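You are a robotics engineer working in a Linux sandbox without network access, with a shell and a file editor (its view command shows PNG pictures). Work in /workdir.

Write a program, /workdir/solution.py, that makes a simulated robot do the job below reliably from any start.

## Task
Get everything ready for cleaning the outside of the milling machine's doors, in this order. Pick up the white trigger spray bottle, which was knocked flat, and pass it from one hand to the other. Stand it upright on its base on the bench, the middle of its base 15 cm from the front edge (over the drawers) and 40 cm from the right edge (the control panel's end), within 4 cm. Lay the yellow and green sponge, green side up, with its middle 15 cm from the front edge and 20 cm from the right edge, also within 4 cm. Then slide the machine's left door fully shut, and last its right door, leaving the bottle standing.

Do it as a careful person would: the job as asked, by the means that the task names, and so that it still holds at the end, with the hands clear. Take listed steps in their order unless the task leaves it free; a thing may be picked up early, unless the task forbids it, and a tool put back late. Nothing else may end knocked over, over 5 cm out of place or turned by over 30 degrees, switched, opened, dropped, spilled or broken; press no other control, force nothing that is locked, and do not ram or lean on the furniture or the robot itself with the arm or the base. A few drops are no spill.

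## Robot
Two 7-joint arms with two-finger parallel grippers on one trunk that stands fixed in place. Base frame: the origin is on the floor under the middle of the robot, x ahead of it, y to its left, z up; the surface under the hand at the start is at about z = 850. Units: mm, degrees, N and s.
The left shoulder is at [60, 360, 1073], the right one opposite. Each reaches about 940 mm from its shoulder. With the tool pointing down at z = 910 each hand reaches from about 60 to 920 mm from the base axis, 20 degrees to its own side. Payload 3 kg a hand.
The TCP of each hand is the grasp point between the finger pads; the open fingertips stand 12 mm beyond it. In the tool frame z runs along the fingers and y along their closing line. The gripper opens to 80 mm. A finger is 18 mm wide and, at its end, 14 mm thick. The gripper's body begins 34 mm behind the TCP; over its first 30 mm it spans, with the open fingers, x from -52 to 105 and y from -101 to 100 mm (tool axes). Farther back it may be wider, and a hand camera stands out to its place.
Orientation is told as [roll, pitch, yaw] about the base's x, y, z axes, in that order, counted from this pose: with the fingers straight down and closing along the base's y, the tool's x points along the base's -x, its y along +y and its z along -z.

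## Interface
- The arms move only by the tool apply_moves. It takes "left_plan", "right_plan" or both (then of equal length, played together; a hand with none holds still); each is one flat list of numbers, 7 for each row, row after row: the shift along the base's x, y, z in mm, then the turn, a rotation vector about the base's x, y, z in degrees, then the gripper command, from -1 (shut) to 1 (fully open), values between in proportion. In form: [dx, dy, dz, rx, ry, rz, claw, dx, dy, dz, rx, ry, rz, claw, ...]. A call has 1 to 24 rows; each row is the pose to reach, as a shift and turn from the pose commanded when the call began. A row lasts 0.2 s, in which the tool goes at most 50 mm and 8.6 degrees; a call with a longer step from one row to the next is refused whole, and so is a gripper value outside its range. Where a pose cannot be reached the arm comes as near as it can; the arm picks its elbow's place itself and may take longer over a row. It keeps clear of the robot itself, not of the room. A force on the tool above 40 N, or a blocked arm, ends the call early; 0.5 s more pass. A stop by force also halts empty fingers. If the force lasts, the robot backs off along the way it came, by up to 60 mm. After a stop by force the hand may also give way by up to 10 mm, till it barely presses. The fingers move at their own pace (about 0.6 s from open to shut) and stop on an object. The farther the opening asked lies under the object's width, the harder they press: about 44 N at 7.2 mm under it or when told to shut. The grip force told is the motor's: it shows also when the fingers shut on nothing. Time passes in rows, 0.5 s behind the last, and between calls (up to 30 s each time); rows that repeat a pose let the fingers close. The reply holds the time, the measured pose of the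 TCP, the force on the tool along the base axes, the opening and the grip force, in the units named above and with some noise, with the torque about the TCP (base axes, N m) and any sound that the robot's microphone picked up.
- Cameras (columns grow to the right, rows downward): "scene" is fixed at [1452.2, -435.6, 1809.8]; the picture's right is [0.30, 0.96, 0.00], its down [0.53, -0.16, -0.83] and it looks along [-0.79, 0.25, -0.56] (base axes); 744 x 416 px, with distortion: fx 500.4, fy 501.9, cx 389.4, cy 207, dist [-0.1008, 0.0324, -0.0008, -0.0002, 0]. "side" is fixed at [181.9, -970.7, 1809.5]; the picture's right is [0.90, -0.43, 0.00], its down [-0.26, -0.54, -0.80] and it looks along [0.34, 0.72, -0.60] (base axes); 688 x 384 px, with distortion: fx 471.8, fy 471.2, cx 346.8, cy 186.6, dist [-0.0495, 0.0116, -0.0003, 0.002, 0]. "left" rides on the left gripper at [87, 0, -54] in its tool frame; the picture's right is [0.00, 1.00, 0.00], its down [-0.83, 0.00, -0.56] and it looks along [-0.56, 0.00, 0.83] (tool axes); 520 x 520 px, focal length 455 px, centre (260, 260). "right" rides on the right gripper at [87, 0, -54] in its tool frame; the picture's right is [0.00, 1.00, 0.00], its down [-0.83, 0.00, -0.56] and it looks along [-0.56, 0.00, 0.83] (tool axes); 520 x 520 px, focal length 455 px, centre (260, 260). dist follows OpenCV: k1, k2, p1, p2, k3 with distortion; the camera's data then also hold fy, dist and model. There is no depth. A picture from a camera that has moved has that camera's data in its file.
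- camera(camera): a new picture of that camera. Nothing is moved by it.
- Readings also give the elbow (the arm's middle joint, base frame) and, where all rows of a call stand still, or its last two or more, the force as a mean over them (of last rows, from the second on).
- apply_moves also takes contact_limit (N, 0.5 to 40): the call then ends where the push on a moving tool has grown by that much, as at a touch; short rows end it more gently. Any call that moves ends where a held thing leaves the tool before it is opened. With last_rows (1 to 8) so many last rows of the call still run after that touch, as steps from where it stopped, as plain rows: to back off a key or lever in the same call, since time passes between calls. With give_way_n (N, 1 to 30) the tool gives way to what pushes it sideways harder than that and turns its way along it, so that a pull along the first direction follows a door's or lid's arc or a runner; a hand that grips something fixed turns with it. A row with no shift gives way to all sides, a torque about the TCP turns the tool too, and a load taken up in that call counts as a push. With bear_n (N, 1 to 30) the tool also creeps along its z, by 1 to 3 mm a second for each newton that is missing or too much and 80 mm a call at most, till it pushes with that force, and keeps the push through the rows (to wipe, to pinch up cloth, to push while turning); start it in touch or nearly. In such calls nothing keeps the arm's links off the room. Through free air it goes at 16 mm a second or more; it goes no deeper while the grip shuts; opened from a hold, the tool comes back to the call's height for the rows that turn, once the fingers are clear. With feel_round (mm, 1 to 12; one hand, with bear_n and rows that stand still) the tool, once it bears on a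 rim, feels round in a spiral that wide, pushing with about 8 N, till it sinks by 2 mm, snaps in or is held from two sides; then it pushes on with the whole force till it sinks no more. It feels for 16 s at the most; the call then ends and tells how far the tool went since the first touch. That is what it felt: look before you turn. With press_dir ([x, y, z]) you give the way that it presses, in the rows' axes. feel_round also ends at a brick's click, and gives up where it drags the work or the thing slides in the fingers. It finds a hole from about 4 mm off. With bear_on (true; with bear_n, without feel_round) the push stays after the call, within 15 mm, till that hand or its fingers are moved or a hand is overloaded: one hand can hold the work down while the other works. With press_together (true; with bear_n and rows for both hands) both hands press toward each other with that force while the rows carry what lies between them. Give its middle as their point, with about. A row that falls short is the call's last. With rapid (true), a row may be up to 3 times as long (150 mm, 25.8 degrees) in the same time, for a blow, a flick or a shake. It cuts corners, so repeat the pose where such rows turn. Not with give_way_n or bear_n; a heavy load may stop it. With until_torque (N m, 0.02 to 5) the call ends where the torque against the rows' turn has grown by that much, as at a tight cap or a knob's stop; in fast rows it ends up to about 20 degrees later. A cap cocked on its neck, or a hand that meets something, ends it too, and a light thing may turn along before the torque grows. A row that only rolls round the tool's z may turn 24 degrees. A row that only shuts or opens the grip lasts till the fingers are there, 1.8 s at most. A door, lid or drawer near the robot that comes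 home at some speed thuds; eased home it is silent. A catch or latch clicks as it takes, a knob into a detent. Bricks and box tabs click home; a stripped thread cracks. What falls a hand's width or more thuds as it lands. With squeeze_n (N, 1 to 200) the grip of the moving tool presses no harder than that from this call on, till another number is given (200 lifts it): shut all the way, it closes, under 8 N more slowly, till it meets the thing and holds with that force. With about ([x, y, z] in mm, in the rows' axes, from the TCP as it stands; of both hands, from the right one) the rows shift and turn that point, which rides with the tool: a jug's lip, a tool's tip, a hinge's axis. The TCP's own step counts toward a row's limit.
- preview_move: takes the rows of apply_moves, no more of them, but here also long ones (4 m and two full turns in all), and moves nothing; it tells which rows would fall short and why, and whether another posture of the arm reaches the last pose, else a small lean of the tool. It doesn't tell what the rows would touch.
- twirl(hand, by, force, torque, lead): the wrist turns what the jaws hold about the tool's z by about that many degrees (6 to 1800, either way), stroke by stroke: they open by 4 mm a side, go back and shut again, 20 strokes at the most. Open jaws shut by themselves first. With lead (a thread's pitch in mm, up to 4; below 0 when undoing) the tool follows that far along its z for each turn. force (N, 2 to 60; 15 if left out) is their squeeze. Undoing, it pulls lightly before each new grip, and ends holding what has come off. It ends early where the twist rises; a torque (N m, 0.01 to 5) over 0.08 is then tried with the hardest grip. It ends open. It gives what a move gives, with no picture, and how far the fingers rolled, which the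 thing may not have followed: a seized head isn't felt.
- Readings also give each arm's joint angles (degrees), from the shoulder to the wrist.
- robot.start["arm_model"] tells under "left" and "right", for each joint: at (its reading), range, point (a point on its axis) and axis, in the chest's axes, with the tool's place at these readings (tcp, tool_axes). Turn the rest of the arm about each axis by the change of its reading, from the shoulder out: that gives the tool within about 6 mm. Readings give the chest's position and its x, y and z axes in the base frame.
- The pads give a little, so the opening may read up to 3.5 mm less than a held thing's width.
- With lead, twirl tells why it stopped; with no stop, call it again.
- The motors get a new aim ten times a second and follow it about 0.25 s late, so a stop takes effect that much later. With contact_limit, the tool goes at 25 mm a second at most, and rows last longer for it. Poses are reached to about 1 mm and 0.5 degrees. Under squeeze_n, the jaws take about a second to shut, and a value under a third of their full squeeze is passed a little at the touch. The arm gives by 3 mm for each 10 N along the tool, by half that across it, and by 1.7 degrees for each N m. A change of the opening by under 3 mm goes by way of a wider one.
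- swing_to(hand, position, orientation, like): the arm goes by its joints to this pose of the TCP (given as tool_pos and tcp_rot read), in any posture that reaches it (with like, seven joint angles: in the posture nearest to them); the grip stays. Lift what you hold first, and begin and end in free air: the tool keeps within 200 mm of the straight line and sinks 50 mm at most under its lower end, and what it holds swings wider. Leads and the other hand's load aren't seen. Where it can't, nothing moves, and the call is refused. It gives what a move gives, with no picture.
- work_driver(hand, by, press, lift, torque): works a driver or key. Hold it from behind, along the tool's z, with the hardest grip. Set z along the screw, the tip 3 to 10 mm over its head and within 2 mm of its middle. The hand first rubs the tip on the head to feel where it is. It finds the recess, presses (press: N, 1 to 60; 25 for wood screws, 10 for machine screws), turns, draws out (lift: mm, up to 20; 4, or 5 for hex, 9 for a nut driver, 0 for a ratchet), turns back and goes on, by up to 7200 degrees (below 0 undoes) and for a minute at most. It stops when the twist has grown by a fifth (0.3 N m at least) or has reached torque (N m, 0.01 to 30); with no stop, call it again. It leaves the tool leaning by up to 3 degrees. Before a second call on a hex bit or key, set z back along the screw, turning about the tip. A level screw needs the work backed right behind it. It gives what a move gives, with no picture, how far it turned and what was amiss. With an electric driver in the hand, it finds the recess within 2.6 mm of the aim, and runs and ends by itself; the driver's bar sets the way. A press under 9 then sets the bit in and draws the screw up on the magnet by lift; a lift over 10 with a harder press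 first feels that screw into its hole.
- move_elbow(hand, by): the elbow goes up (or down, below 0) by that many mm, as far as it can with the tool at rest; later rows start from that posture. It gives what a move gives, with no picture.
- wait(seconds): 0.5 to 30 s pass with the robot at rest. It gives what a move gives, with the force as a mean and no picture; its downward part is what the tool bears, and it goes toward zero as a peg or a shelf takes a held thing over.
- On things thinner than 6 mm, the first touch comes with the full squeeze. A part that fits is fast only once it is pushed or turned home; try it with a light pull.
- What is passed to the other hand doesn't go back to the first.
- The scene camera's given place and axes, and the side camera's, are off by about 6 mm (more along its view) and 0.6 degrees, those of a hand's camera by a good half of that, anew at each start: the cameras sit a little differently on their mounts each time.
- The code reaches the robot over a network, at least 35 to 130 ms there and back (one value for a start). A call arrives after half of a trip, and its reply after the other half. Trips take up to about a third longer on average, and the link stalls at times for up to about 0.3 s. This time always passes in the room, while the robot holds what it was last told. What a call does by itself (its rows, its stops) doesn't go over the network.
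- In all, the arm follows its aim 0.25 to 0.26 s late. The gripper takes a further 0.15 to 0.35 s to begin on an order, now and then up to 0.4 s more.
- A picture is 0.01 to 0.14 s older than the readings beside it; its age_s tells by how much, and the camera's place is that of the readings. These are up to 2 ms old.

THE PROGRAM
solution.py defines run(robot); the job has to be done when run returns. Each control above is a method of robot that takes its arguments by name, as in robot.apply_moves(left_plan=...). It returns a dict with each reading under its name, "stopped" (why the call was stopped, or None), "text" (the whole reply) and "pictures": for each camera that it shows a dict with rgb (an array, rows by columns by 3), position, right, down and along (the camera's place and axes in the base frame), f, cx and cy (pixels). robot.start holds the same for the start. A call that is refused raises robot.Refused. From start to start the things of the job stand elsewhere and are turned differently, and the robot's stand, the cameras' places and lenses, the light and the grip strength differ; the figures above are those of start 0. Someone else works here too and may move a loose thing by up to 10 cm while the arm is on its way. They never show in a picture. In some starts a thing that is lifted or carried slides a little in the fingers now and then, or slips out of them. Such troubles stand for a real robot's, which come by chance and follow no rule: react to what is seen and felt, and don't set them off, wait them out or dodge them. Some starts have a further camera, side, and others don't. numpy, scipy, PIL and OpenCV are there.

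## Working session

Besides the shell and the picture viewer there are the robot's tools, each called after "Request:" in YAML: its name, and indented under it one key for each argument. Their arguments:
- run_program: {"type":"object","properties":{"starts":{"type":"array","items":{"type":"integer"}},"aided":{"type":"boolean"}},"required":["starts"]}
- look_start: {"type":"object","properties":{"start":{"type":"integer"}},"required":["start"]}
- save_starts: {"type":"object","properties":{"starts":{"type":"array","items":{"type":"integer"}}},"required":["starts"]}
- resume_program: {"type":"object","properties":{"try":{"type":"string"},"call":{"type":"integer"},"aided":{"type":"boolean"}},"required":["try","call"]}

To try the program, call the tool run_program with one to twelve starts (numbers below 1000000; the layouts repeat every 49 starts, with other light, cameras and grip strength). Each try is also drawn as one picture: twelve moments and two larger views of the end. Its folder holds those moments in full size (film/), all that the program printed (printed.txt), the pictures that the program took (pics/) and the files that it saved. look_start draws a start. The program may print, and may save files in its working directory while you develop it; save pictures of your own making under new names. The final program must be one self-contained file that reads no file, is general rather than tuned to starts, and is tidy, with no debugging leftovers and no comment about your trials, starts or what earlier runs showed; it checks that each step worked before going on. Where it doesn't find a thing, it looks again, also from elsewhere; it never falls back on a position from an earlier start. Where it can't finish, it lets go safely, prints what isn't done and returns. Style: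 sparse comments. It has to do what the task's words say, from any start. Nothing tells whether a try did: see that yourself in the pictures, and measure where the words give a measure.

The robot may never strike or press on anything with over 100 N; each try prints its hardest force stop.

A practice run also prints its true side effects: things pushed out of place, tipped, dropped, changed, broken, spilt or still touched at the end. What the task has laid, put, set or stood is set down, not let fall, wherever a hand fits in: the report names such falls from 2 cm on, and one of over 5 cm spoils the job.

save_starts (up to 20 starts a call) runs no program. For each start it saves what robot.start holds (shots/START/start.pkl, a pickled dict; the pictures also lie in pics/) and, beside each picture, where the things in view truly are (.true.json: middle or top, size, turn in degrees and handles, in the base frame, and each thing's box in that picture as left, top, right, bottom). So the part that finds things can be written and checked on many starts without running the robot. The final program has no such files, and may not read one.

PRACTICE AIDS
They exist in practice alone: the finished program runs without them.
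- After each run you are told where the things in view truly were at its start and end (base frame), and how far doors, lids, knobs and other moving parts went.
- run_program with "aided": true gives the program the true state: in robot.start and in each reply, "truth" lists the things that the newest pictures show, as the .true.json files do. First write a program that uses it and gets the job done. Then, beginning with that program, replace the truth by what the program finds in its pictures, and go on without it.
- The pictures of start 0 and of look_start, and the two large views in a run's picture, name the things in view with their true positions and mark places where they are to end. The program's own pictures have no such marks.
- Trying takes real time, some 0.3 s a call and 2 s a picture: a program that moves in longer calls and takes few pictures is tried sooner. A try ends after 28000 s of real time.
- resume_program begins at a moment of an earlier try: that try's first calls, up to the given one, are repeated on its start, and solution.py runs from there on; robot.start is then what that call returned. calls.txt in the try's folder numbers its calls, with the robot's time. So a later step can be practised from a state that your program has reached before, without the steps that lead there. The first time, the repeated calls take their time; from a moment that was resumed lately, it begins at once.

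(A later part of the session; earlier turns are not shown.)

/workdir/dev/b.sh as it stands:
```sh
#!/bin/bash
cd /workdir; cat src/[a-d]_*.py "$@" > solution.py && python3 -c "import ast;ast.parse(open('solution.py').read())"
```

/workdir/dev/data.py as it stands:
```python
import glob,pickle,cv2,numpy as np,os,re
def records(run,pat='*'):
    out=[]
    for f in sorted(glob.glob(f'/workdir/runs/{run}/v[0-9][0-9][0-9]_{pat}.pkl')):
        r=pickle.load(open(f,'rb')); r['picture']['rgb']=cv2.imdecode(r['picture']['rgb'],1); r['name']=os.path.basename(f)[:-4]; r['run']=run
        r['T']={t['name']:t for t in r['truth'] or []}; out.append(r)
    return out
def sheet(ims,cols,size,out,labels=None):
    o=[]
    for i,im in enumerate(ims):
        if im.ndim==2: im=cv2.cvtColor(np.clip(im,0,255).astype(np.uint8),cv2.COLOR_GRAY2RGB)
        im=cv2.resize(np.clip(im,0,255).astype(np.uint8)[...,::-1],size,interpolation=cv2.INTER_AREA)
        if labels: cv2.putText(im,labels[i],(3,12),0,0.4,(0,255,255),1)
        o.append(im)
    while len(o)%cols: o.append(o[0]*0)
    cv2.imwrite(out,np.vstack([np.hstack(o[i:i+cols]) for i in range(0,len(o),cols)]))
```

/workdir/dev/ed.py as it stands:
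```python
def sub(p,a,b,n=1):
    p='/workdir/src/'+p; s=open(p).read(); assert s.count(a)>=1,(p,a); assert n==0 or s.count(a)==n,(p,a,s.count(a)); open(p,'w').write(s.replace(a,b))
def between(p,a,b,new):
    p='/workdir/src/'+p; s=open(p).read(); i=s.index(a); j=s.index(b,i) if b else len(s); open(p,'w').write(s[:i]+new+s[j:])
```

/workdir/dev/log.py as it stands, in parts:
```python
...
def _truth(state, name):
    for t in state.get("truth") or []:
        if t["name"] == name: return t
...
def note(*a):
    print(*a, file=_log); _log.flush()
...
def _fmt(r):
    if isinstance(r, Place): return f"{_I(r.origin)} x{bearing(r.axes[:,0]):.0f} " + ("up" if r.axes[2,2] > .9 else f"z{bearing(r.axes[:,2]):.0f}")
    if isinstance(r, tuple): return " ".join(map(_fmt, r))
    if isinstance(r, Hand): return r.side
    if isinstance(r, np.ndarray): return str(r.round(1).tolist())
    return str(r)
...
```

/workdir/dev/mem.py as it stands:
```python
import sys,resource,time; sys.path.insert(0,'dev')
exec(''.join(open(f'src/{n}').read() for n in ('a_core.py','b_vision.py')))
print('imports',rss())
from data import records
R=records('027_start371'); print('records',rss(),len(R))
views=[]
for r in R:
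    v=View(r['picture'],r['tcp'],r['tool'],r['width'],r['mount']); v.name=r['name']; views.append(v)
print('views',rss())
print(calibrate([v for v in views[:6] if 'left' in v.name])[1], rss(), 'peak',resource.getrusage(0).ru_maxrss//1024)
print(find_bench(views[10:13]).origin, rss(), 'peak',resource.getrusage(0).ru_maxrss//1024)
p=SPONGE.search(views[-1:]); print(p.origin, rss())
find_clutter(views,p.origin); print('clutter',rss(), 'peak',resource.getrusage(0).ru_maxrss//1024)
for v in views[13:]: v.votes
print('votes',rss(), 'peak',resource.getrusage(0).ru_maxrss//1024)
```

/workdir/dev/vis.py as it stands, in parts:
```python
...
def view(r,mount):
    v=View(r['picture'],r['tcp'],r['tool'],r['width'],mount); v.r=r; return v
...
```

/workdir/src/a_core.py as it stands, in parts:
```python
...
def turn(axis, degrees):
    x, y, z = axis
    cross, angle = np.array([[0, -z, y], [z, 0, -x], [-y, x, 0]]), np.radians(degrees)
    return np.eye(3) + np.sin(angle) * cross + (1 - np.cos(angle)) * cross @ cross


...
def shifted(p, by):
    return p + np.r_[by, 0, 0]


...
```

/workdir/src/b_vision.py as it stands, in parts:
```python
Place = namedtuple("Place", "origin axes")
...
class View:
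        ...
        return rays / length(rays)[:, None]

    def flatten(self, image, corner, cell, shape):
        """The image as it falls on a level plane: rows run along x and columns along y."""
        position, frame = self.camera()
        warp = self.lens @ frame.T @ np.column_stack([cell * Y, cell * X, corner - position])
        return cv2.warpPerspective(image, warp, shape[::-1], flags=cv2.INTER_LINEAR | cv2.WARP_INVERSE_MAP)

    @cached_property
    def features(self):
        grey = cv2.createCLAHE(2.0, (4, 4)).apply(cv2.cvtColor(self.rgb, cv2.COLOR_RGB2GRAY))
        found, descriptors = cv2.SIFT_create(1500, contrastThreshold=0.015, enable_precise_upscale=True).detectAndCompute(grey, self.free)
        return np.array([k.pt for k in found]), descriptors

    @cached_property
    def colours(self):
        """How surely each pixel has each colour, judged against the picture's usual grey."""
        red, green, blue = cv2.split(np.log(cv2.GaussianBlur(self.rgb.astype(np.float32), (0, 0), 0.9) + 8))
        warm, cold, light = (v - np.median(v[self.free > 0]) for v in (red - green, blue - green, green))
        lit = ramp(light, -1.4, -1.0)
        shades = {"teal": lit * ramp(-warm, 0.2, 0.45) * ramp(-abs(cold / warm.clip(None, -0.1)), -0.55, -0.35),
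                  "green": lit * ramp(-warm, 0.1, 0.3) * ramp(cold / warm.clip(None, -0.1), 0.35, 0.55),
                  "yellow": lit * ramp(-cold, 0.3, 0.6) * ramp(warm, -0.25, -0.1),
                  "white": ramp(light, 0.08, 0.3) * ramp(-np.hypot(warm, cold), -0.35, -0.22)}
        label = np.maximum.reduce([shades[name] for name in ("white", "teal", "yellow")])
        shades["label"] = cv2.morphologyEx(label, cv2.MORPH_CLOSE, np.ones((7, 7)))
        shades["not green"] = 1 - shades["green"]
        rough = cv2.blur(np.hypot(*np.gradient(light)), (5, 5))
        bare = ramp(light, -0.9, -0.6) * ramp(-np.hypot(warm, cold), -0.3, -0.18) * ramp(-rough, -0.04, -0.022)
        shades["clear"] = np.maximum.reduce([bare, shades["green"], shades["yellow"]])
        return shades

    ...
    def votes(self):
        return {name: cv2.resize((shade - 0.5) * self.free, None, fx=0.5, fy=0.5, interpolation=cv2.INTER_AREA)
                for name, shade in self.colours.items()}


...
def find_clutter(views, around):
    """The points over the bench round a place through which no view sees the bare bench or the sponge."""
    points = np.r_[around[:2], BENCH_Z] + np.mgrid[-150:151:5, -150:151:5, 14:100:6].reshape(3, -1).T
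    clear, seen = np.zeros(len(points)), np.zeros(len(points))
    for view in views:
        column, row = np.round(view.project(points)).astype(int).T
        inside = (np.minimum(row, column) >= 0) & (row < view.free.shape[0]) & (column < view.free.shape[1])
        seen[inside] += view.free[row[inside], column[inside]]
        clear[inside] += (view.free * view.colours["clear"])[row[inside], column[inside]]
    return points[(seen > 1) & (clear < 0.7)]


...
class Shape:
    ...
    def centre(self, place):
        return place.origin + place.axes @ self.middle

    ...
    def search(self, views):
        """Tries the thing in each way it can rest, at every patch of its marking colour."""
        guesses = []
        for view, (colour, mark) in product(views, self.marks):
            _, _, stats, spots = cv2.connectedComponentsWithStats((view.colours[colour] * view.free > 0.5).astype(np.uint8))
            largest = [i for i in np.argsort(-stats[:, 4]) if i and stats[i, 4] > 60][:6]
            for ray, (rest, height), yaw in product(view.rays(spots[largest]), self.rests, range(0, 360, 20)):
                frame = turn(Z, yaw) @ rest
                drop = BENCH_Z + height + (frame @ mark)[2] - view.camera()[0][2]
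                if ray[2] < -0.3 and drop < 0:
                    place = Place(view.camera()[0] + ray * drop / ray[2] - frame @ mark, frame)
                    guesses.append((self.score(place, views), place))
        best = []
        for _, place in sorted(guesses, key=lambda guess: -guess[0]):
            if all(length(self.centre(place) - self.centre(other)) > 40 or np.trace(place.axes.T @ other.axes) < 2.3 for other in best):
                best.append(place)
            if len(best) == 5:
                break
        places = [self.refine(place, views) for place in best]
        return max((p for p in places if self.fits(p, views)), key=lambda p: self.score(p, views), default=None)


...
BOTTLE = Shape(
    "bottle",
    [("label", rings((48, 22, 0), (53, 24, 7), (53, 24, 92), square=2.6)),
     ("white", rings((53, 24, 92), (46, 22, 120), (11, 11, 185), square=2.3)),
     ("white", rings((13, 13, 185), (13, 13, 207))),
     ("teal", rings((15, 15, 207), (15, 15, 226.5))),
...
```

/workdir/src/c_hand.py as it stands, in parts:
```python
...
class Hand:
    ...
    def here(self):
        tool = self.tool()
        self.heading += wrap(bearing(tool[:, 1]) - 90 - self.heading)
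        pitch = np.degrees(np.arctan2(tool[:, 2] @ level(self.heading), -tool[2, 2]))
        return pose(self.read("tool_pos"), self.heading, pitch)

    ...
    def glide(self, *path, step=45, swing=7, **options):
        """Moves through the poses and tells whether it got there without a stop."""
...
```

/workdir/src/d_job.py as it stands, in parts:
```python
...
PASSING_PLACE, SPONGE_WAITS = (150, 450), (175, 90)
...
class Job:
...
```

```bash
cd /workdir; for p in "371 85 92" "371 107 122" "380 83 89" "380 105 114" "381 86 91"; do set -- $p; echo "== $1"; awk -v a=$2 -v b=$3 '$1+0>=a && $1+0<=b' runs/027_start$1/log.txt | cut -c1-210; done
```

```text
== 371
85 133.7 apply glide<feel<take_bottle<move_bottle l [369, 321, 917] F [-1, 0, 0] w 48.0 0 q [6, -26, 2, 171, 1, 34, -136] 
86 135.9 apply glide<feel<take_bottle<move_bottle l [370, 321, 877] F [0, 0, 0] w 48.0 0 q [6, -16, 2, 172, 1, 24, -135] 
87 137.9 apply grip<take_bottle<move_bottle<stand_bottle l [369, 321, 877] F [0, 0, 0] w 29.7 42 q [6, -16, 2, 172, 1, 24, -135] 
88 139.2 apply glide<carry<move_bottle<stand_bottle l [366, 320, 929] F [0, 0, -5] w 29.7 41 q [7, -28, 1, 171, 1, 38, -135] 
89 140.5 apply glide<carry<move_bottle<stand_bottle l [370, 320, 970] F [1, 0, 1] w 0.1 32 q [8, -27, -6, 160, 9, 58, -144] 
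90 142.7 apply set_opening<withdraw<move_bottle<stand_bottle l [370, 321, 970] F [0, 1, 0] w 48.3 0 q [8, -27, -6, 160, 9, 58, -144] 
91 144.6 apply glide<withdraw<move_bottle<stand_bottle l [392, 339, 1076] F [0, 1, 1] w 48.3 0 q [7, -32, -8, 147, 6, 76, -143] 
92 146.1 apply glide<travel<look<circle l [392, 340, 1251] F [0, 0, 0] w 48.3 0 q [7, -32, -7, 122, 6, 102, -139] 
== 371
107 177.0 camer picture<take_bottle<drag_bottle<stand_bottle r [352, 312, 972] F [0, 0, 0] w 47.7 0 q [42, 44, 35, 76, -25, 68, -140] 
108 180.2 apply glide<feel<take_bottle<drag_bottle r [356, 310, 917] F [1, 0, 0] w 47.7 0 q [42, 48, 34, 78, -27, 63, -140] 
109 182.4 apply glide<feel<take_bottle<drag_bottle r [357, 312, 876] F [1, 0, 0] w 47.7 0 q [43, 51, 32, 77, -29, 60, -139] 
110 184.5 apply grip<take_bottle<drag_bottle<stand_bottle r [356, 313, 876] F [1, 1, -1] w 30.1 41 q [43, 51, 32, 77, -29, 60, -139] 
111 185.5 apply glide<carry<drag_bottle<stand_bottle r [356, 312, 896] F [0, 0, -3] w 30.1 41 q [43, 50, 33, 78, -28, 61, -140] 
112 186.8 apply glide<carry<drag_bottle<stand_bottle r [363, 282, 896] F [0, 2, -4] w 30.1 42 q [38, 46, 35, 86, -29, 58, -148] 
113 188.0 apply glide<carry<drag_bottle<stand_bottle r [372, 249, 895] F [-1, 0, -4] w 30.1 42 q [32, 42, 37, 93, -29, 55, -156] 
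114 189.3 apply glide<carry<drag_bottle<stand_bottle r [378, 217, 896] F [0, 1, -5] w 30.1 42 q [27, 38, 40, 101, -30, 51, -163] 
115 190.7 apply glide<carry<drag_bottle<stand_bottle r [387, 184, 896] F [0, 0, -3] w 30.1 42 q [22, 35, 42, 106, -30, 50, -170] 
116 191.9 apply glide<carry<drag_bottle<stand_bottle r [394, 152, 896] F [0, 1, -4] w 30.1 42 q [16, 32, 44, 112, -30, 48, -177] 
117 193.2 apply glide<carry<drag_bottle<stand_bottle r [401, 121, 895] F [0, 0, -4] w 30.1 41 q [11, 29, 45, 117, -29, 45, -183] 
118 195.7 apply glide<lower<drag_bottle<stand_bottle r [401, 122, 876] F [0, 0, -3] w 29.8 42 q [12, 31, 44, 117, -31, 44, -181] stopped in row 8 (right hand): the force on the tool changed by as much as was as
119 197.7 apply set_opening<withdraw<drag_bottle<stand_bottle r [401, 122, 876] F [0, -1, 0] w 47.9 0 q [12, 31, 44, 117, -31, 44, -181] 
120 199.6 apply glide<withdraw<drag_bottle<stand_bottle r [400, 122, 987] F [0, 0, 0] w 47.9 0 q [5, 20, 53, 115, -20, 55, -189] 
121 201.5 apply glide<travel<rest<look r [401, 122, 1250] F [-1, 0, -1] w 47.9 0 q [3, 11, 59, 84, -9, 90, -196] 
122 207.0 swing travel<rest<look<circle r [400, -521, 1280] F [0, -1, 0] w 47.9 0 q [-25, -31, 0, 118, 0, 93, 0] 
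== 380
83 127.7 apply glide<feel<take_bottle<move_bottle l [373, 322, 916] F [1, 1, 1] w 48.0 0 q [3, -25, 5, 170, 4, 34, -136] 
84 129.8 apply glide<feel<take_bottle<move_bottle l [370, 325, 877] F [0, 1, 1] w 48.0 0 q [3, -16, 5, 172, 3, 24, -136] 
85 131.8 apply grip<take_bottle<move_bottle<stand_bottle l [369, 325, 877] F [0, 0, 0] w 30.2 24 q [3, -16, 5, 172, 3, 25, -136] 
86 133.0 apply glide<carry<move_bottle<stand_bottle l [367, 324, 928] F [-1, 0, -1] w 23.5 0 q [4, -28, 4, 171, 3, 37, -136] 
87 134.2 apply holds<carry<move_bottle<stand_bottle l [367, 324, 927] F [0, 0, 1] w 0.0 18 q [4, -28, 4, 171, 3, 37, -136] stopped in row 3 (left hand): the held thing left the tool; the commanded pose is now t
88 136.2 apply set_opening<withdraw<move_bottle<stand_bottle l [367, 324, 927] F [1, 0, 0] w 48.0 0 q [4, -28, 4, 171, 3, 37, -136] 
89 137.9 apply glide<withdraw<move_bottle<stand_bottle l [367, 324, 1038] F [0, 0, -1] w 48.0 0 q [4, -43, 2, 162, 2, 60, -135] 
== 380
105 168.7 camer picture<take_bottle<drag_bottle<stand_bottle r [358, 316, 971] F [0, 0, 0] w 47.5 0 q [45, 45, 32, 73, -23, 69, -140] 
106 171.9 apply glide<feel<take_bottle<drag_bottle r [358, 316, 918] F [0, 1, 0] w 47.5 0 q [45, 48, 31, 76, -25, 63, -140] 
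107 174.1 apply glide<feel<take_bottle<drag_bottle r [357, 314, 875] F [0, 0, 0] w 47.5 0 q [45, 51, 29, 78, -26, 58, -138] 
108 176.1 apply grip<take_bottle<drag_bottle<stand_bottle r [356, 314, 875] F [0, -1, 1] w 30.0 24 q [45, 50, 29, 78, -26, 58, -138] 
109 177.0 apply glide<carry<drag_bottle<stand_bottle r [355, 313, 893] F [1, 0, -6] w 30.0 23 q [45, 49, 30, 77, -26, 60, -138] 
110 178.2 apply glide<carry<drag_bottle<stand_bottle r [363, 283, 898] F [0, 1, -4] w 30.0 24 q [40, 44, 32, 86, -27, 57, -147] 
111 179.4 apply glide<carry<drag_bottle<stand_bottle r [369, 250, 897] F [0, 1, 4] w 0.0 18 q [34, 40, 34, 94, -27, 54, -154] 
112 181.7 apply set_opening<withdraw<drag_bottle<stand_bottle r [369, 249, 897] F [0, 0, 0] w 47.9 0 q [34, 40, 34, 94, -27, 54, -154] 
113 183.5 apply glide<withdraw<drag_bottle<stand_bottle r [371, 249, 1005] F [0, 1, -1] w 47.9 0 q [32, 33, 39, 90, -22, 65, -157] 
114 188.1 apply glide<travel<rest<look r [386, -148, 1145] F [0, 0, 0] w 47.9 0 q [6, -33, 22, 138, 13, 74, -79] 
== 381
86 131.2 apply glide<feel<take_bottle<move_bottle l [373, 370, 918] F [0, 1, 1] w 48.2 0 q [-1, -26, -1, 171, 0, 35, -143] 
87 133.4 apply glide<feel<take_bottle<move_bottle l [372, 372, 875] F [0, 0, -1] w 48.2 0 q [-1, -16, -1, 172, -1, 24, -143] 
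88 135.3 apply grip<take_bottle<move_bottle<stand_bottle l [372, 372, 875] F [-1, 0, -1] w 29.9 39 q [-1, -16, -1, 172, -1, 24, -143] 
89 136.4 apply glide<carry<move_bottle<stand_bottle l [370, 368, 928] F [0, 0, 1] w 0.0 27 q [0, -28, -1, 171, -1, 37, -142] 
90 138.4 apply set_opening<withdraw<move_bottle<stand_bottle l [370, 368, 928] F [0, 0, 1] w 48.4 0 q [-1, -28, -1, 171, -1, 37, -142] 
91 140.2 apply glide<withdraw<move_bottle<stand_bottle l [369, 368, 1039] F [1, 0, 0] w 48.4 0 q [-1, -43, -1, 162, 0, 61, -143] 
```

```bash
cd /workdir; python3 - <<'E'
import sys; sys.path.insert(0,'dev')
from ed import sub
f='b_vision.py'
sub(f,'''    @cached_property
    def colours(self):''','''    def colours(self):''')
sub(f,'for name, shade in self.colours.items()}','for name, shade in self.colours().items()}')
sub(f,'view.colours["clear"]','view.colours()["clear"]')
sub(f,'(view.colours[colour] * view.free','(view.colours()[colour] * view.free')
E
time python3 dev/mem.py
```

```text
imports 91
records 120 33
views 128
406 176 peak 194
[ 225.6628807 -497.988217   850.       ] 178 peak 194
[ 403.2990735  -409.23654895  850.        ] 179
clutter 179 peak 194
votes 210 peak 210
real	0m3.832s
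user	0m3.993s
sys	0m0.189s
```

```bash
cd /workdir; dev/b.sh dev/log.py
```

```text
(no output)
```

Request:
run_program:
  starts: [384,385,386,388,389,390,352,366,367,420,406,407]

```text
start 384: the program ran to its end; ended at 394 s after 249 calls; force stops 0; side effects: none; picture: runs/028_start384/film.png
truly, at the start (base frame, mm): spray bottle middle [413.0, 361.0, 877.0], turned -51.0 degrees; loading bench top [535.0, 125.0, 850.0], turned -90.0 degrees; sponge middle [444.0, 36.0, 866.0]; left sliding door middle [969.0, 541.0, 1372.0], slid to 353.0 (shut 0.0, open 353.0); right sliding door middle [969.0, -577.0, 1372.0], slid to 353.0 (shut 0.0, open 353.0)
truly, at the end (base frame, mm): spray bottle middle [368.0, -99.0, 985.0], turned 0.0 degrees; loading bench top [535.0, 125.0, 850.0], turned -90.0 degrees; sponge middle [375.0, -299.0, 866.0]; left sliding door middle [969.0, 188.0, 1372.0], slid to -0.0 (shut 0.0, open 353.0); right sliding door middle [969.0, -224.0, 1372.0], slid to 0.0 (shut 0.0, open 353.0); left chuck jaw middle [618.0, 398.0, 911.0], slid to 7.9 (shut 0.0, open 10.0)
truly, parts that move: left sliding door slides from 0 (shut) to 353 (open) mm: 353 at the start, -0 to 353 on the way, -0 at the end; right sliding door slides from 0 (shut) to 353 (open) mm: 353 at the start, 0 to 353 on the way, 0 at the end; chuck lever turns from 0 (shut) to 100 (open) degrees: 90.2 at the start, 90.2 to 90.2 on the way, 90.2 at the end; right chuck jaw slides from 0 (shut) to 10 (open) mm: 7.9 at the start, 7.9 to 7.9 on the way, 7.9 at the end; rear chuck jaw slides from 0 (shut) to 10 (open) mm: 7.9 at the start, 7.9 to 7.9 on the way, 7.9 at the end; left chuck jaw slides from 0 (shut) to 10 (open) mm: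 7.9 at the start, 7.9 to 7.9 on the way, 7.9 at the end; spray bottle trigger turns from 0 (shut) to 20 (open) degrees: -0 at the start, -0 to -0 on the way, -0 at the end; air valve lever turns from 0 (shut) to 90 (open) degrees: 90 at the start, 90 to 90 on the way, 90 at the end

start 385: the program ran to its end; ended at 383 s after 246 calls; force stops 0; side effects: none; picture: runs/028_start385/film.png
truly, at the start (base frame, mm): spray bottle middle [413.0, 361.0, 877.0], turned -51.0 degrees; loading bench top [535.0, 125.0, 850.0], turned -90.0 degrees; sponge middle [511.0, 21.0, 866.0]; left sliding door middle [969.0, 541.0, 1372.0], slid to 353.0 (shut 0.0, open 353.0); right sliding door middle [969.0, -577.0, 1372.0], slid to 353.0 (shut 0.0, open 353.0)
truly, at the end (base frame, mm): spray bottle middle [373.0, -98.0, 985.0], turned 0.0 degrees; loading bench top [535.0, 125.0, 850.0], turned -90.0 degrees; sponge middle [377.0, -298.0, 866.0]; left sliding door middle [969.0, 188.0, 1372.0], slid to 0.0 (shut 0.0, open 353.0); right sliding door middle [969.0, -224.0, 1372.0], slid to -0.0 (shut 0.0, open 353.0); left chuck jaw middle [618.0, 398.0, 911.0], slid to 7.9 (shut 0.0, open 10.0)
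truly, parts that move: left sliding door slides from 0 (shut) to 353 (open) mm: 353 at the start, -0 to 353 on the way, 0 at the end; right sliding door slides from 0 (shut) to 353 (open) mm: 353 at the start, -0 to 353 on the way, -0 at the end; chuck lever turns from 0 (shut) to 100 (open) degrees: 90.2 at the start, 90.2 to 90.2 on the way, 90.2 at the end; right chuck jaw slides from 0 (shut) to 10 (open) mm: 7.9 at the start, 7.9 to 7.9 on the way, 7.9 at the end; rear chuck jaw slides from 0 (shut) to 10 (open) mm: 7.9 at the start, 7.9 to 7.9 on the way, 7.9 at the end; left chuck jaw slides from 0 (shut) to 10 (open) mm: 7.9 at the start, 7.9 to 7.9 on the way, 7.9 at the end; spray bottle trigger turns from 0 (shut) to 20 (open) degrees: -0 at the start, -0 to -0 on the way, -0 at the end; air valve lever turns from 0 (shut) to 90 (open) degrees: 90 at the start, 90 to 90 on the way, 90 at the end

start 386: the program ran to its end; ended at 394 s after 241 calls; force stops 0; side effects: none; picture: runs/028_start386/film.png
truly, at the start (base frame, mm): spray bottle middle [463.0, 361.0, 877.0], turned -51.0 degrees; loading bench top [585.0, 125.0, 850.0], turned -90.0 degrees; sponge middle [472.0, 83.0, 866.0]; left sliding door middle [1019.0, 541.0, 1372.0], slid to 353.0 (shut 0.0, open 353.0); right sliding door middle [1019.0, -577.0, 1372.0], slid to 353.0 (shut 0.0, open 353.0)
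truly, at the end (base frame, mm): spray bottle middle [418.0, -99.0, 985.0], turned 0.0 degrees; loading bench top [585.0, 125.0, 850.0], turned -90.0 degrees; sponge middle [426.0, -302.0, 866.0]; left sliding door middle [1019.0, 188.0, 1372.0], slid to -0.0 (shut 0.0, open 353.0); right sliding door middle [1019.0, -224.0, 1372.0], slid to 0.0 (shut 0.0, open 353.0)
truly, parts that move: left sliding door slides from 0 (shut) to 353 (open) mm: 353 at the start, -0 to 353 on the way, -0 at the end; right sliding door slides from 0 (shut) to 353 (open) mm: 353 at the start, 0 to 353 on the way, 0 at the end; chuck lever turns from 0 (shut) to 100 (open) degrees: 90.2 at the start, 90.2 to 90.2 on the way, 90.2 at the end; right chuck jaw slides from 0 (shut) to 10 (open) mm: 7.9 at the start, 7.9 to 7.9 on the way, 7.9 at the end; left chuck jaw slides from 0 (shut) to 10 (open) mm: 7.9 at the start, 7.9 to 7.9 on the way, 7.9 at the end; rear chuck jaw slides from 0 (shut) to 10 (open) mm: 7.9 at the start, 7.9 to 7.9 on the way, 7.9 at the end; spray bottle trigger turns from 0 (shut) to 20 (open) degrees: -0 at the start, -0 to -0 on the way, -0 at the end; air valve lever turns from 0 (shut) to 90 (open) degrees: 90 at the start, 90 to 90 on the way, 90 at the end

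start 388: the program ran to its end; ended at 398 s after 244 calls; force stops 0; side effects: none; picture: runs/028_start388/film.png
truly, at the start (base frame, mm): spray bottle middle [413.0, 311.0, 877.0], turned -51.0 degrees; loading bench top [535.0, 75.0, 850.0], turned -90.0 degrees; sponge middle [487.0, -26.0, 866.0]; left sliding door middle [969.0, 491.0, 1372.0], slid to 353.0 (shut 0.0, open 353.0); right sliding door middle [969.0, -626.0, 1372.0], slid to 353.0 (shut 0.0, open 353.0); right chuck jaw middle [618.0, 272.0, 911.0], slid to 7.9 (shut 0.0, open 10.0); chuck lever middle [539.0, 251.0, 896.0], turned to 90.2 degrees (shut 0.0, open 100.0); round aluminium slug middle [640.0, 310.0, 917.0], turned -87.0 degrees
truly, at the end (base frame, mm): spray bottle middle [376.0, -148.0, 985.0], turned 0.0 degrees; loading bench top [535.0, 75.0, 850.0], turned -90.0 degrees; sponge middle [377.0, -347.0, 866.0]; left sliding door middle [969.0, 138.0, 1372.0], slid to 0.0 (shut 0.0, open 353.0); right sliding door middle [969.0, -273.0, 1372.0], slid to -0.0 (shut 0.0, open 353.0); spray bottle trigger middle [339.0, -148.0, 1075.0], turned to -0.0 degrees (shut 0.0, open 20.0); scrap tin middle [560.0, 610.0, 880.0], turned -90.0 degrees
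truly, parts that move: left sliding door slides from 0 (shut) to 353 (open) mm: 353 at the start, -0 to 353 on the way, 0 at the end; right sliding door slides from 0 (shut) to 353 (open) mm: 353 at the start, -0 to 353 on the way, -0 at the end; right chuck jaw slides from 0 (shut) to 10 (open) mm: 7.9 at the start, 7.9 to 7.9 on the way, 7.9 at the end; chuck lever turns from 0 (shut) to 100 (open) degrees: 90.2 at the start, 90.2 to 90.2 on the way, 90.2 at the end; left chuck jaw slides from 0 (shut) to 10 (open) mm: 7.9 at the start, 7.9 to 7.9 on the way, 7.9 at the end; rear chuck jaw slides from 0 (shut) to 10 (open) mm: 7.9 at the start, 7.9 to 7.9 on the way, 7.9 at the end; spray bottle trigger turns from 0 (shut) to 20 (open) degrees: -0 at the start, -0 to -0 on the way, -0 at the end; air valve lever turns from 0 (shut) to 90 (open) degrees: 90 at the start, 90 to 90 on the way, 90 at the end

start 389: the program ran to its end; ended at 386 s after 248 calls; force stops 0; side effects: none; picture: runs/028_start389/film.png
truly, at the start (base frame, mm): spray bottle middle [413.0, 361.0, 877.0], turned -51.0 degrees; loading bench top [535.0, 125.0, 850.0], turned -90.0 degrees; sponge middle [412.0, 56.0, 866.0]; left sliding door middle [969.0, 541.0, 1372.0], slid to 353.0 (shut 0.0, open 353.0); right sliding door middle [969.0, -576.0, 1372.0], slid to 353.0 (shut 0.0, open 353.0); right chuck jaw middle [618.0, 322.0, 911.0], slid to 7.9 (shut 0.0, open 10.0)
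truly, at the end (base frame, mm): spray bottle middle [369.0, -100.0, 985.0], turned 1.0 degrees; loading bench top [535.0, 125.0, 850.0], turned -90.0 degrees; sponge middle [375.0, -299.0, 866.0]; left sliding door middle [969.0, 188.0, 1372.0], slid to -0.0 (shut 0.0, open 353.0); right sliding door middle [969.0, -223.0, 1372.0], slid to -0.0 (shut 0.0, open 353.0); left chuck jaw middle [618.0, 398.0, 911.0], slid to 7.9 (shut 0.0, open 10.0)
truly, parts that move: left sliding door slides from 0 (shut) to 353 (open) mm: 353 at the start, -0 to 353 on the way, -0 at the end; right sliding door slides from 0 (shut) to 353 (open) mm: 353 at the start, -0 to 353 on the way, -0 at the end; right chuck jaw slides from 0 (shut) to 10 (open) mm: 7.9 at the start, 7.9 to 7.9 on the way, 7.9 at the end; chuck lever turns from 0 (shut) to 100 (open) degrees: 90.2 at the start, 90.2 to 90.2 on the way, 90.2 at the end; rear chuck jaw slides from 0 (shut) to 10 (open) mm: 7.9 at the start, 7.9 to 7.9 on the way, 7.9 at the end; left chuck jaw slides from 0 (shut) to 10 (open) mm: 7.9 at the start, 7.9 to 7.9 on the way, 7.9 at the end; spray bottle trigger turns from 0 (shut) to 20 (open) degrees: -0 at the start, -0 to -0 on the way, -0 at the end; air valve lever turns from 0 (shut) to 90 (open) degrees: 90 at the start, 90 to 90 on the way, 90 at the end

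start 390: the program ran to its end; ended at 393 s after 244 calls; force stops 0; side effects: none; picture: runs/028_start390/film.png
truly, at the start (base frame, mm): spray bottle middle [413.0, 311.0, 877.0], turned -51.0 degrees; loading bench top [535.0, 75.0, 850.0], turned -90.0 degrees; sponge middle [477.0, -4.0, 866.0]; left sliding door middle [969.0, 491.0, 1372.0], slid to 353.0 (shut 0.0, open 353.0); right sliding door middle [969.0, -626.0, 1372.0], slid to 353.0 (shut 0.0, open 353.0)
truly, at the end (base frame, mm): spray bottle middle [377.0, -149.0, 985.0], turned 0.0 degrees; loading bench top [535.0, 75.0, 850.0], turned -90.0 degrees; sponge middle [378.0, -348.0, 866.0]; left sliding door middle [969.0, 138.0, 1372.0], slid to -0.0 (shut 0.0, open 353.0); right sliding door middle [969.0, -273.0, 1372.0], slid to -0.0 (shut 0.0, open 353.0); spray bottle trigger middle [340.0, -150.0, 1075.0], turned to -0.0 degrees (shut 0.0, open 20.0); scrap tin middle [560.0, 610.0, 880.0], turned -90.0 degrees
truly, parts that move: left sliding door slides from 0 (shut) to 353 (open) mm: 353 at the start, -0 to 353 on the way, -0 at the end; right sliding door slides from 0 (shut) to 353 (open) mm: 353 at the start, -0 to 353 on the way, -0 at the end; chuck lever turns from 0 (shut) to 100 (open) degrees: 90.2 at the start, 90.2 to 90.2 on the way, 90.2 at the end; right chuck jaw slides from 0 (shut) to 10 (open) mm: 7.9 at the start, 7.9 to 7.9 on the way, 7.9 at the end; left chuck jaw slides from 0 (shut) to 10 (open) mm: 7.9 at the start, 7.9 to 7.9 on the way, 7.9 at the end; rear chuck jaw slides from 0 (shut) to 10 (open) mm: 7.9 at the start, 7.9 to 7.9 on the way, 7.9 at the end; spray bottle trigger turns from 0 (shut) to 20 (open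) degrees: -0 at the start, -0 to -0 on the way, -0 at the end; air valve lever turns from 0 (shut) to 90 (open) degrees: 90 at the start, 90 to 90 on the way, 90 at the end

start 352: the program ran to its end; ended at 396 s after 240 calls; force stops 0; side effects: none; picture: runs/028_start352/film.png
truly, at the start (base frame, mm): spray bottle middle [488.0, 327.0, 877.0], turned -55.0 degrees; loading bench top [585.0, 75.0, 850.0], turned -90.0 degrees; sponge middle [525.0, 234.0, 866.0]; left sliding door middle [1019.0, 491.0, 1372.0], slid to 353.0 (shut 0.0, open 353.0); right sliding door middle [1019.0, -626.0, 1372.0], slid to 353.0 (shut 0.0, open 353.0)
truly, at the end (base frame, mm): spray bottle middle [419.0, -148.0, 985.0], turned 1.0 degrees; loading bench top [585.0, 75.0, 850.0], turned -90.0 degrees; sponge middle [426.0, -345.0, 866.0]; left sliding door middle [1019.0, 138.0, 1372.0], slid to 0.0 (shut 0.0, open 353.0); right sliding door middle [1019.0, -273.0, 1372.0], slid to 0.0 (shut 0.0, open 353.0); spray bottle trigger middle [383.0, -148.0, 1075.0], turned to -0.0 degrees (shut 0.0, open 20.0)
truly, parts that move: left sliding door slides from 0 (shut) to 353 (open) mm: 353 at the start, 0 to 353 on the way, 0 at the end; right sliding door slides from 0 (shut) to 353 (open) mm: 353 at the start, 0 to 353 on the way, 0 at the end; chuck lever turns from 0 (shut) to 100 (open) degrees: 90.2 at the start, 90.2 to 90.2 on the way, 90.2 at the end; right chuck jaw slides from 0 (shut) to 10 (open) mm: 7.9 at the start, 7.9 to 7.9 on the way, 7.9 at the end; left chuck jaw slides from 0 (shut) to 10 (open) mm: 7.9 at the start, 7.9 to 7.9 on the way, 7.9 at the end; rear chuck jaw slides from 0 (shut) to 10 (open) mm: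 7.9 at the start, 7.9 to 7.9 on the way, 7.9 at the end; spray bottle trigger turns from 0 (shut) to 20 (open) degrees: -0 at the start, -0 to -0 on the way, -0 at the end; air valve lever turns from 0 (shut) to 90 (open) degrees: 90 at the start, 90 to 90 on the way, 90 at the end

start 366: the program ran to its end; ended at 390 s after 242 calls; force stops 0; side effects: none; picture: runs/028_start366/film.png
truly, at the start (base frame, mm): spray bottle middle [463.0, 361.0, 877.0], turned -51.0 degrees; loading bench top [585.0, 125.0, 850.0], turned -90.0 degrees; sponge middle [483.0, 105.0, 866.0]; left sliding door middle [1019.0, 541.0, 1372.0], slid to 353.0 (shut 0.0, open 353.0); right sliding door middle [1019.0, -577.0, 1372.0], slid to 353.0 (shut 0.0, open 353.0)
truly, at the end (base frame, mm): spray bottle middle [421.0, -100.0, 985.0], turned 0.0 degrees; loading bench top [585.0, 125.0, 850.0], turned -90.0 degrees; sponge middle [424.0, -297.0, 866.0]; left sliding door middle [1019.0, 188.0, 1372.0], slid to -0.0 (shut 0.0, open 353.0); right sliding door middle [1019.0, -224.0, 1372.0], slid to -0.0 (shut 0.0, open 353.0)
truly, parts that move: left sliding door slides from 0 (shut) to 353 (open) mm: 353 at the start, -0 to 353 on the way, -0 at the end; right sliding door slides from 0 (shut) to 353 (open) mm: 353 at the start, -0 to 353 on the way, -0 at the end; chuck lever turns from 0 (shut) to 100 (open) degrees: 90.2 at the start, 90.2 to 90.2 on the way, 90.2 at the end; right chuck jaw slides from 0 (shut) to 10 (open) mm: 7.9 at the start, 7.9 to 7.9 on the way, 7.9 at the end; left chuck jaw slides from 0 (shut) to 10 (open) mm: 7.9 at the start, 7.9 to 7.9 on the way, 7.9 at the end; rear chuck jaw slides from 0 (shut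) to 10 (open) mm: 7.9 at the start, 7.9 to 7.9 on the way, 7.9 at the end; spray bottle trigger turns from 0 (shut) to 20 (open) degrees: -0 at the start, -0 to -0 on the way, -0 at the end; air valve lever turns from 0 (shut) to 90 (open) degrees: 90 at the start, 90 to 90 on the way, 90 at the end

start 367: the program ran to its end; ended at 403 s after 248 calls; force stops 0; side effects: none; picture: runs/028_start367/film.png
truly, at the start (base frame, mm): spray bottle middle [413.0, 361.0, 877.0], turned -51.0 degrees; loading bench top [535.0, 125.0, 850.0], turned -90.0 degrees; sponge middle [542.0, 3.0, 866.0]; left sliding door middle [969.0, 541.0, 1372.0], slid to 353.0 (shut 0.0, open 353.0); right sliding door middle [969.0, -577.0, 1372.0], slid to 353.0 (shut 0.0, open 353.0)
truly, at the end (base frame, mm): spray bottle middle [371.0, -98.0, 985.0], turned 0.0 degrees; loading bench top [535.0, 125.0, 850.0], turned -90.0 degrees; sponge middle [376.0, -296.0, 866.0]; left sliding door middle [969.0, 188.0, 1372.0], slid to -0.0 (shut 0.0, open 353.0); right sliding door middle [969.0, -224.0, 1372.0], slid to -0.0 (shut 0.0, open 353.0); left chuck jaw middle [618.0, 398.0, 911.0], slid to 7.9 (shut 0.0, open 10.0)
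truly, parts that move: left sliding door slides from 0 (shut) to 353 (open) mm: 353 at the start, -0 to 353 on the way, -0 at the end; right sliding door slides from 0 (shut) to 353 (open) mm: 353 at the start, -0 to 353 on the way, -0 at the end; chuck lever turns from 0 (shut) to 100 (open) degrees: 90.2 at the start, 90.2 to 90.2 on the way, 90.2 at the end; right chuck jaw slides from 0 (shut) to 10 (open) mm: 7.9 at the start, 7.9 to 7.9 on the way, 7.9 at the end; rear chuck jaw slides from 0 (shut) to 10 (open) mm: 7.9 at the start, 7.9 to 7.9 on the way, 7.9 at the end; left chuck jaw slides from 0 (shut) to 10 (open) mm: 7.9 at the start, 7.9 to 7.9 on the way, 7.9 at the end; spray bottle trigger turns from 0 (shut) to 20 (open) degrees: -0 at the start, -0 to -0 on the way, -0 at the end; air valve lever turns from 0 (shut) to 90 (open) degrees: 90 at the start, 90 to 90 on the way, 90 at the end

start 420: the program ran to its end; ended at 400 s after 255 calls; force stops 0; side effects: none; picture: runs/028_start420/film.png
truly, at the start (base frame, mm): spray bottle middle [413.0, 361.0, 877.0], turned -51.0 degrees; loading bench top [535.0, 125.0, 850.0], turned -90.0 degrees; sponge middle [566.0, 14.0, 866.0]; left sliding door middle [969.0, 541.0, 1372.0], slid to 353.0 (shut 0.0, open 353.0); right sliding door middle [969.0, -576.0, 1372.0], slid to 353.0 (shut 0.0, open 353.0)
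truly, at the end (base frame, mm): spray bottle middle [371.0, -101.0, 985.0], turned 0.0 degrees; loading bench top [535.0, 125.0, 850.0], turned -90.0 degrees; sponge middle [375.0, -300.0, 866.0]; left sliding door middle [969.0, 188.0, 1372.0], slid to -0.0 (shut 0.0, open 353.0); right sliding door middle [969.0, -223.0, 1372.0], slid to -0.0 (shut 0.0, open 353.0); left chuck jaw middle [618.0, 398.0, 911.0], slid to 7.9 (shut 0.0, open 10.0)
truly, parts that move: left sliding door slides from 0 (shut) to 353 (open) mm: 353 at the start, -0 to 353 on the way, -0 at the end; right sliding door slides from 0 (shut) to 353 (open) mm: 353 at the start, 0 to 353 on the way, -0 at the end; chuck lever turns from 0 (shut) to 100 (open) degrees: 90.2 at the start, 90.2 to 90.2 on the way, 90.2 at the end; right chuck jaw slides from 0 (shut) to 10 (open) mm: 7.9 at the start, 7.9 to 7.9 on the way, 7.9 at the end; rear chuck jaw slides from 0 (shut) to 10 (open) mm: 7.9 at the start, 7.9 to 7.9 on the way, 7.9 at the end; left chuck jaw slides from 0 (shut) to 10 (open) mm: 7.9 at the start, 7.9 to 7.9 on the way, 7.9 at the end; spray bottle trigger turns from 0 (shut) to 20 (open) degrees: -0 at the start, -0 to -0 on the way, -0 at the end; air valve lever turns from 0 (shut) to 90 (open) degrees: 90 at the start, 90 to 90 on the way, 90 at the end

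start 406: the program ran to its end; ended at 392 s after 243 calls; force stops 0; side effects: none; picture: runs/028_start406/film.png
truly, at the start (base frame, mm): spray bottle middle [463.0, 361.0, 877.0], turned -51.0 degrees; loading bench top [585.0, 125.0, 850.0], turned -90.0 degrees; sponge middle [446.0, 66.0, 866.0]; left sliding door middle [1019.0, 541.0, 1372.0], slid to 353.0 (shut 0.0, open 353.0); right sliding door middle [1019.0, -577.0, 1372.0], slid to 353.0 (shut 0.0, open 353.0)
truly, at the end (base frame, mm): spray bottle middle [431.0, -101.0, 985.0], turned 0.0 degrees; loading bench top [585.0, 125.0, 850.0], turned -90.0 degrees; sponge middle [428.0, -297.0, 866.0]; left sliding door middle [1019.0, 188.0, 1372.0], slid to 0.0 (shut 0.0, open 353.0); right sliding door middle [1019.0, -224.0, 1372.0], slid to -0.0 (shut 0.0, open 353.0)
truly, parts that move: left sliding door slides from 0 (shut) to 353 (open) mm: 353 at the start, 0 to 353 on the way, 0 at the end; right sliding door slides from 0 (shut) to 353 (open) mm: 353 at the start, -0 to 353 on the way, -0 at the end; chuck lever turns from 0 (shut) to 100 (open) degrees: 90.2 at the start, 90.2 to 90.2 on the way, 90.2 at the end; right chuck jaw slides from 0 (shut) to 10 (open) mm: 7.9 at the start, 7.9 to 7.9 on the way, 7.9 at the end; left chuck jaw slides from 0 (shut) to 10 (open) mm: 7.9 at the start, 7.9 to 7.9 on the way, 7.9 at the end; rear chuck jaw slides from 0 (shut) to 10 (open) mm: 7.9 at the start, 7.9 to 7.9 on the way, 7.9 at the end; spray bottle trigger turns from 0 (shut) to 20 (open) degrees: -0 at the start, -0 to -0 on the way, -0 at the end; tool drawer slides from 0 (shut) to 380 (open) mm: 0 at the start, 0 to 0 on the way, 0 at the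 end

start 407: the program ran to its end; ended at 407 s after 242 calls; force stops 0; side effects: none; picture: runs/028_start407/film.png
truly, at the start (base frame, mm): spray bottle middle [413.0, 311.0, 877.0], turned -51.0 degrees; loading bench top [535.0, 75.0, 850.0], turned -90.0 degrees; sponge middle [429.0, -16.0, 866.0]; left sliding door middle [969.0, 491.0, 1372.0], slid to 353.0 (shut 0.0, open 353.0); right sliding door middle [969.0, -626.0, 1372.0], slid to 353.0 (shut 0.0, open 353.0)
truly, at the end (base frame, mm): spray bottle middle [370.0, -146.0, 985.0], turned 0.0 degrees; loading bench top [535.0, 75.0, 850.0], turned -90.0 degrees; sponge middle [376.0, -344.0, 866.0]; left sliding door middle [969.0, 138.0, 1372.0], slid to -0.0 (shut 0.0, open 353.0); right sliding door middle [969.0, -273.0, 1372.0], slid to -0.0 (shut 0.0, open 353.0); spray bottle trigger middle [333.0, -146.0, 1075.0], turned to -0.0 degrees (shut 0.0, open 20.0); scrap tin middle [560.0, 610.0, 880.0], turned -90.0 degrees
truly, parts that move: left sliding door slides from 0 (shut) to 353 (open) mm: 353 at the start, -0 to 353 on the way, -0 at the end; right sliding door slides from 0 (shut) to 353 (open) mm: 353 at the start, -0 to 353 on the way, -0 at the end; chuck lever turns from 0 (shut) to 100 (open) degrees: 90.2 at the start, 90.2 to 90.2 on the way, 90.2 at the end; right chuck jaw slides from 0 (shut) to 10 (open) mm: 7.9 at the start, 7.9 to 7.9 on the way, 7.9 at the end; left chuck jaw slides from 0 (shut) to 10 (open) mm: 7.9 at the start, 7.9 to 7.9 on the way, 7.9 at the end; rear chuck jaw slides from 0 (shut) to 10 (open) mm: 7.9 at the start, 7.9 to 7.9 on the way, 7.9 at the end; spray bottle trigger turns from 0 (shut) to 20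 (open) degrees: -0 at the start, -0 to -0 on the way, -0 at the end; air valve lever turns from 0 (shut) to 90 (open) degrees: 90 at the start, 90 to 90 on the way, 90 at the end
```

```bash
cd /workdir; cat dev/stage.py | cut -c1-200; ls dev
```

```text
# ---- practice overlay: leaves the bottle in an awkward state first
_CASES = {592: ("stand", -40, (150, 520), False), 449: ("lie", -290, (150, 450), False), 481: ("lie", -40, (130, 420), True),
          464: ("stand", -25, (130, 480), True), 520: ("lie", -270, (150, 420), True), 532: ("lie", -90, (150, 460), True),
          429: ("lie", -230, (170, 420), True)}
_move = Job.move_bottle
def _staged(self):
    kind, angle, place, passed = _CASES[int(_truth(self.link.robot.start, "sponge")["centre"][0])]
    hand = self.left
    self.take_bottle(hand); g = hand.here(); base = self.spot(*place)
    if not all(hand.glide(p, step=18, swing=5) and hand.holds() for p in self.lifting(g, self.upright(hand, base + 40 * Z, NECK), 0)):
        hand.withdraw(48); return
    Job.move_bottle = _move
    if kind == "stand":
        hand.glide(hand.here() + (0, 0, 0, angle, 0)); hand.lower(60, 4); self.bottle = self.hanging(hand, NECK)
    else:
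        at = lambda h, e: pose(base + 192 * np.cos(np.radians(e)) * level(h) + (192 * np.sin(np.radians(e)) + 27 * np.cos(np.radians(e))) * Z, h, e)
        hand.lower(60, 4)
        for p in [at(-90, e) for e in (80, 65, 50, 35, 25)] + [at(h, 25) - (0, 0, 0, 0, 20) for h in np.linspace(-90, angle, 8)] + [at(angle, 2)]: hand.glide(p, step=18, swing=5)
        self.bottle = Place(base + 27 * Z, np.c_[level(angle - 90), -Z, level(angle)])
    hand.withdraw(48)
    self.receiver = self.right if passed else None
    note("# staged", kind, angle, passed)
Job.move_bottle = _staged
Job.shut_door = lambda self, hand: None
Job.check_bench = lambda self: None
_ms = Job.move_sponge
Job.move_sponge = lambda self, goal, tol: _ms(self, goal, tol) if goal == SPONGE_WAITS else None
b.sh
cache.py
data.py
dec.sh
e1.py
e2.py
e3.py
e4.py
e5.py
ed.py
ev.py
fit.py
h.py
kin.py
lg.sh
lib0.py
lift.py
log.py
m1.png
m2.png
mem.py
mont.py
odd.sh
p.py
plan.py
plan2.py
plan3.py
rect.py
s1.py
s2.py
slip.py
st.sh
stage.py
summ.py
t.py
t2.py
truth.py
vis.py
```

```bash
cd /workdir; for d in runs/027_* runs/028_*; do echo -n "${d#runs/0??_start}: "; grep -m1 "search bottle" $d/log.txt | awk '{printf "%s%s %s | ",$5,$6,$9}'; grep "search sponge" $d/log.txt | head -2 | awk '{printf "%s%s ",$5,$6}'; echo; done | paste - - | tr -d '['; grep -rhi "someone\|moved by\|co-worker\|disturb" runs/*/printed.txt runs/*/calls.txt 2>/dev/null | head -3
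```

```text
369: 520,441, z-142 | 387,195, 388,193, 	371: 519,442, z-142 | 566,13, 567,12, 
372: 522,441, z-142 | 410,20, 409,19, 	374: 521,441, z-142 | 487,34, 485,33, 
375: 520,442, z-142 | 457,21, 458,23, 	376: 521,440, z-142 | 405,27, 406,26, 
377: 519,443, z-141 | 538,6, 538,5, 	378: 520,393, z-141 | 423,30, 424,30, 
379: 520,442, z-142 | 411,152, 412,151, 	380: 521,445, z-141 | 373,66, 373,67, 
381: 522,490, z-142 | 586,87, 586,88, 	383: 573,389, z-142 | 484,-29, 483,-29, 
352: 601,400, z-145 | 523,237, 524,237, 	366: 570,442, z-142 | 485,104, 483,103, 
367: 519,442, z-141 | 544,3, 544,2, 	384: 522,443, z-142 | 445,36, 445,35, 
385: 519,443, z-141 | 513,22, 513,19, 	386: 573,440, z-142 | 472,83, 473,83, 
388: 523,391, z-142 | 488,-26, 485,-28, 	389: 523,442, z-142 | 412,55, 411,53, 
390: 520,394, z-142 | 478,-3, 478,-6, 	406: 570,440, z-142 | 447,66, 450,65, 
407: 522,393, z-142 | 429,-17, 429,-19, 	420: 520,440, z-142 | 567,15, 565,14, 
```

```bash
cd /workdir; cat > dev/moved.py <<'E'

# ---- practice overlay: the things are not where the program last saw them
_CASES = {416: ("early", (0, 100, 20), (-70, -70, 15)), 426: ("early", (-60, -75, -40), (0, 100, -20)), 398: ("early", (40, 0, 0), (50, -30, 0)),
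          491: ("late", (-40, 10), (-25, -20)), 454: ("late", (0, -35), (18, 15)), 592: ("late", (-25, -25), (15, -18)), 449: ("early", (-30, 50, 60), (-20, 45, 10))}
_case = lambda link: _CASES[int(_truth(link.robot.start, "sponge")["centre"][0])]
_done = set()
_find = Job.find
def _find2(self, shape, near, hand):
    place, c = _find(self, shape, near, hand), _case(self.link)
    if c[0] == "early" and shape.name not in _done:
        _done.add(shape.name); x = c[1 + (shape is BOTTLE)]; frame = turn(Z, x[2]) @ place.axes
        place = Place(shape.centre(place) + (x[0], x[1], 0) - frame @ shape.middle, frame); note("# shifted", shape.name, _fmt(place))
    return place
Job.find = _find2
_feel = Hand.feel
def _feel2(self, p, *a, **k):
    who, c = sys._getframe(1).f_code.co_name, _case(self.link)
    if c[0] == "late" and who in ("take_sponge", "take_bottle") and who not in _done:
        _done.add(who); by = np.r_[c[1 + (who == "take_bottle")], 0]; note("# shifted", who)
        self.glide(shifted(self.here(), by)); p = shifted(p, by)
    return _feel(self, p, *a, **k)
Hand.feel = _feel2
Job.shut_door = lambda self, hand: None
Job.check_bench = lambda self: None
_ms = Job.move_sponge
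Job.move_sponge = lambda self, goal, tol: _ms(self, goal, tol) if goal == SPONGE_WAITS else None
E
python3 - <<'E'
import pickle,glob,json
for s in range(0,20):
    for f in glob.glob(f'/workdir/shots/{s}/pics/*.true.json')+glob.glob(f'/workdir/shots/{s}/*.true.json'):
        t=json.load(open(f)); t=t if isinstance(t,list) else t.get('things',t)
        sp=[x for x in t if x['name']=='sponge']
        if sp: print(s,sp[0]['centre'][:2],end='; '); break
E
dev/b.sh dev/log.py dev/moved.py
```

```text
0 [416.0, 57.0]; 1 [426.0, 169.0]; 2 [484.0, -84.0]; 3 [398.0, 46.0]; 4 [481.0, -22.0]; 5 [464.0, 74.0]; 6 [520.0, 53.0]; 7 [532.0, 33.0]; 8 [592.0, -34.0]; 9 [525.0, 234.0]; 10 [449.0, 185.0]; 11 [502.0, 26.0]; 12 [454.0, 67.0]; 13 [432.0, 49.0]; 14 [446.0, 66.0]; 15 [429.0, -16.0]; 16 [437.0, 107.0]; 17 [347.0, 147.0]; 18 [481.0, 104.0]; 19 [391.0, 19.0]; 
```

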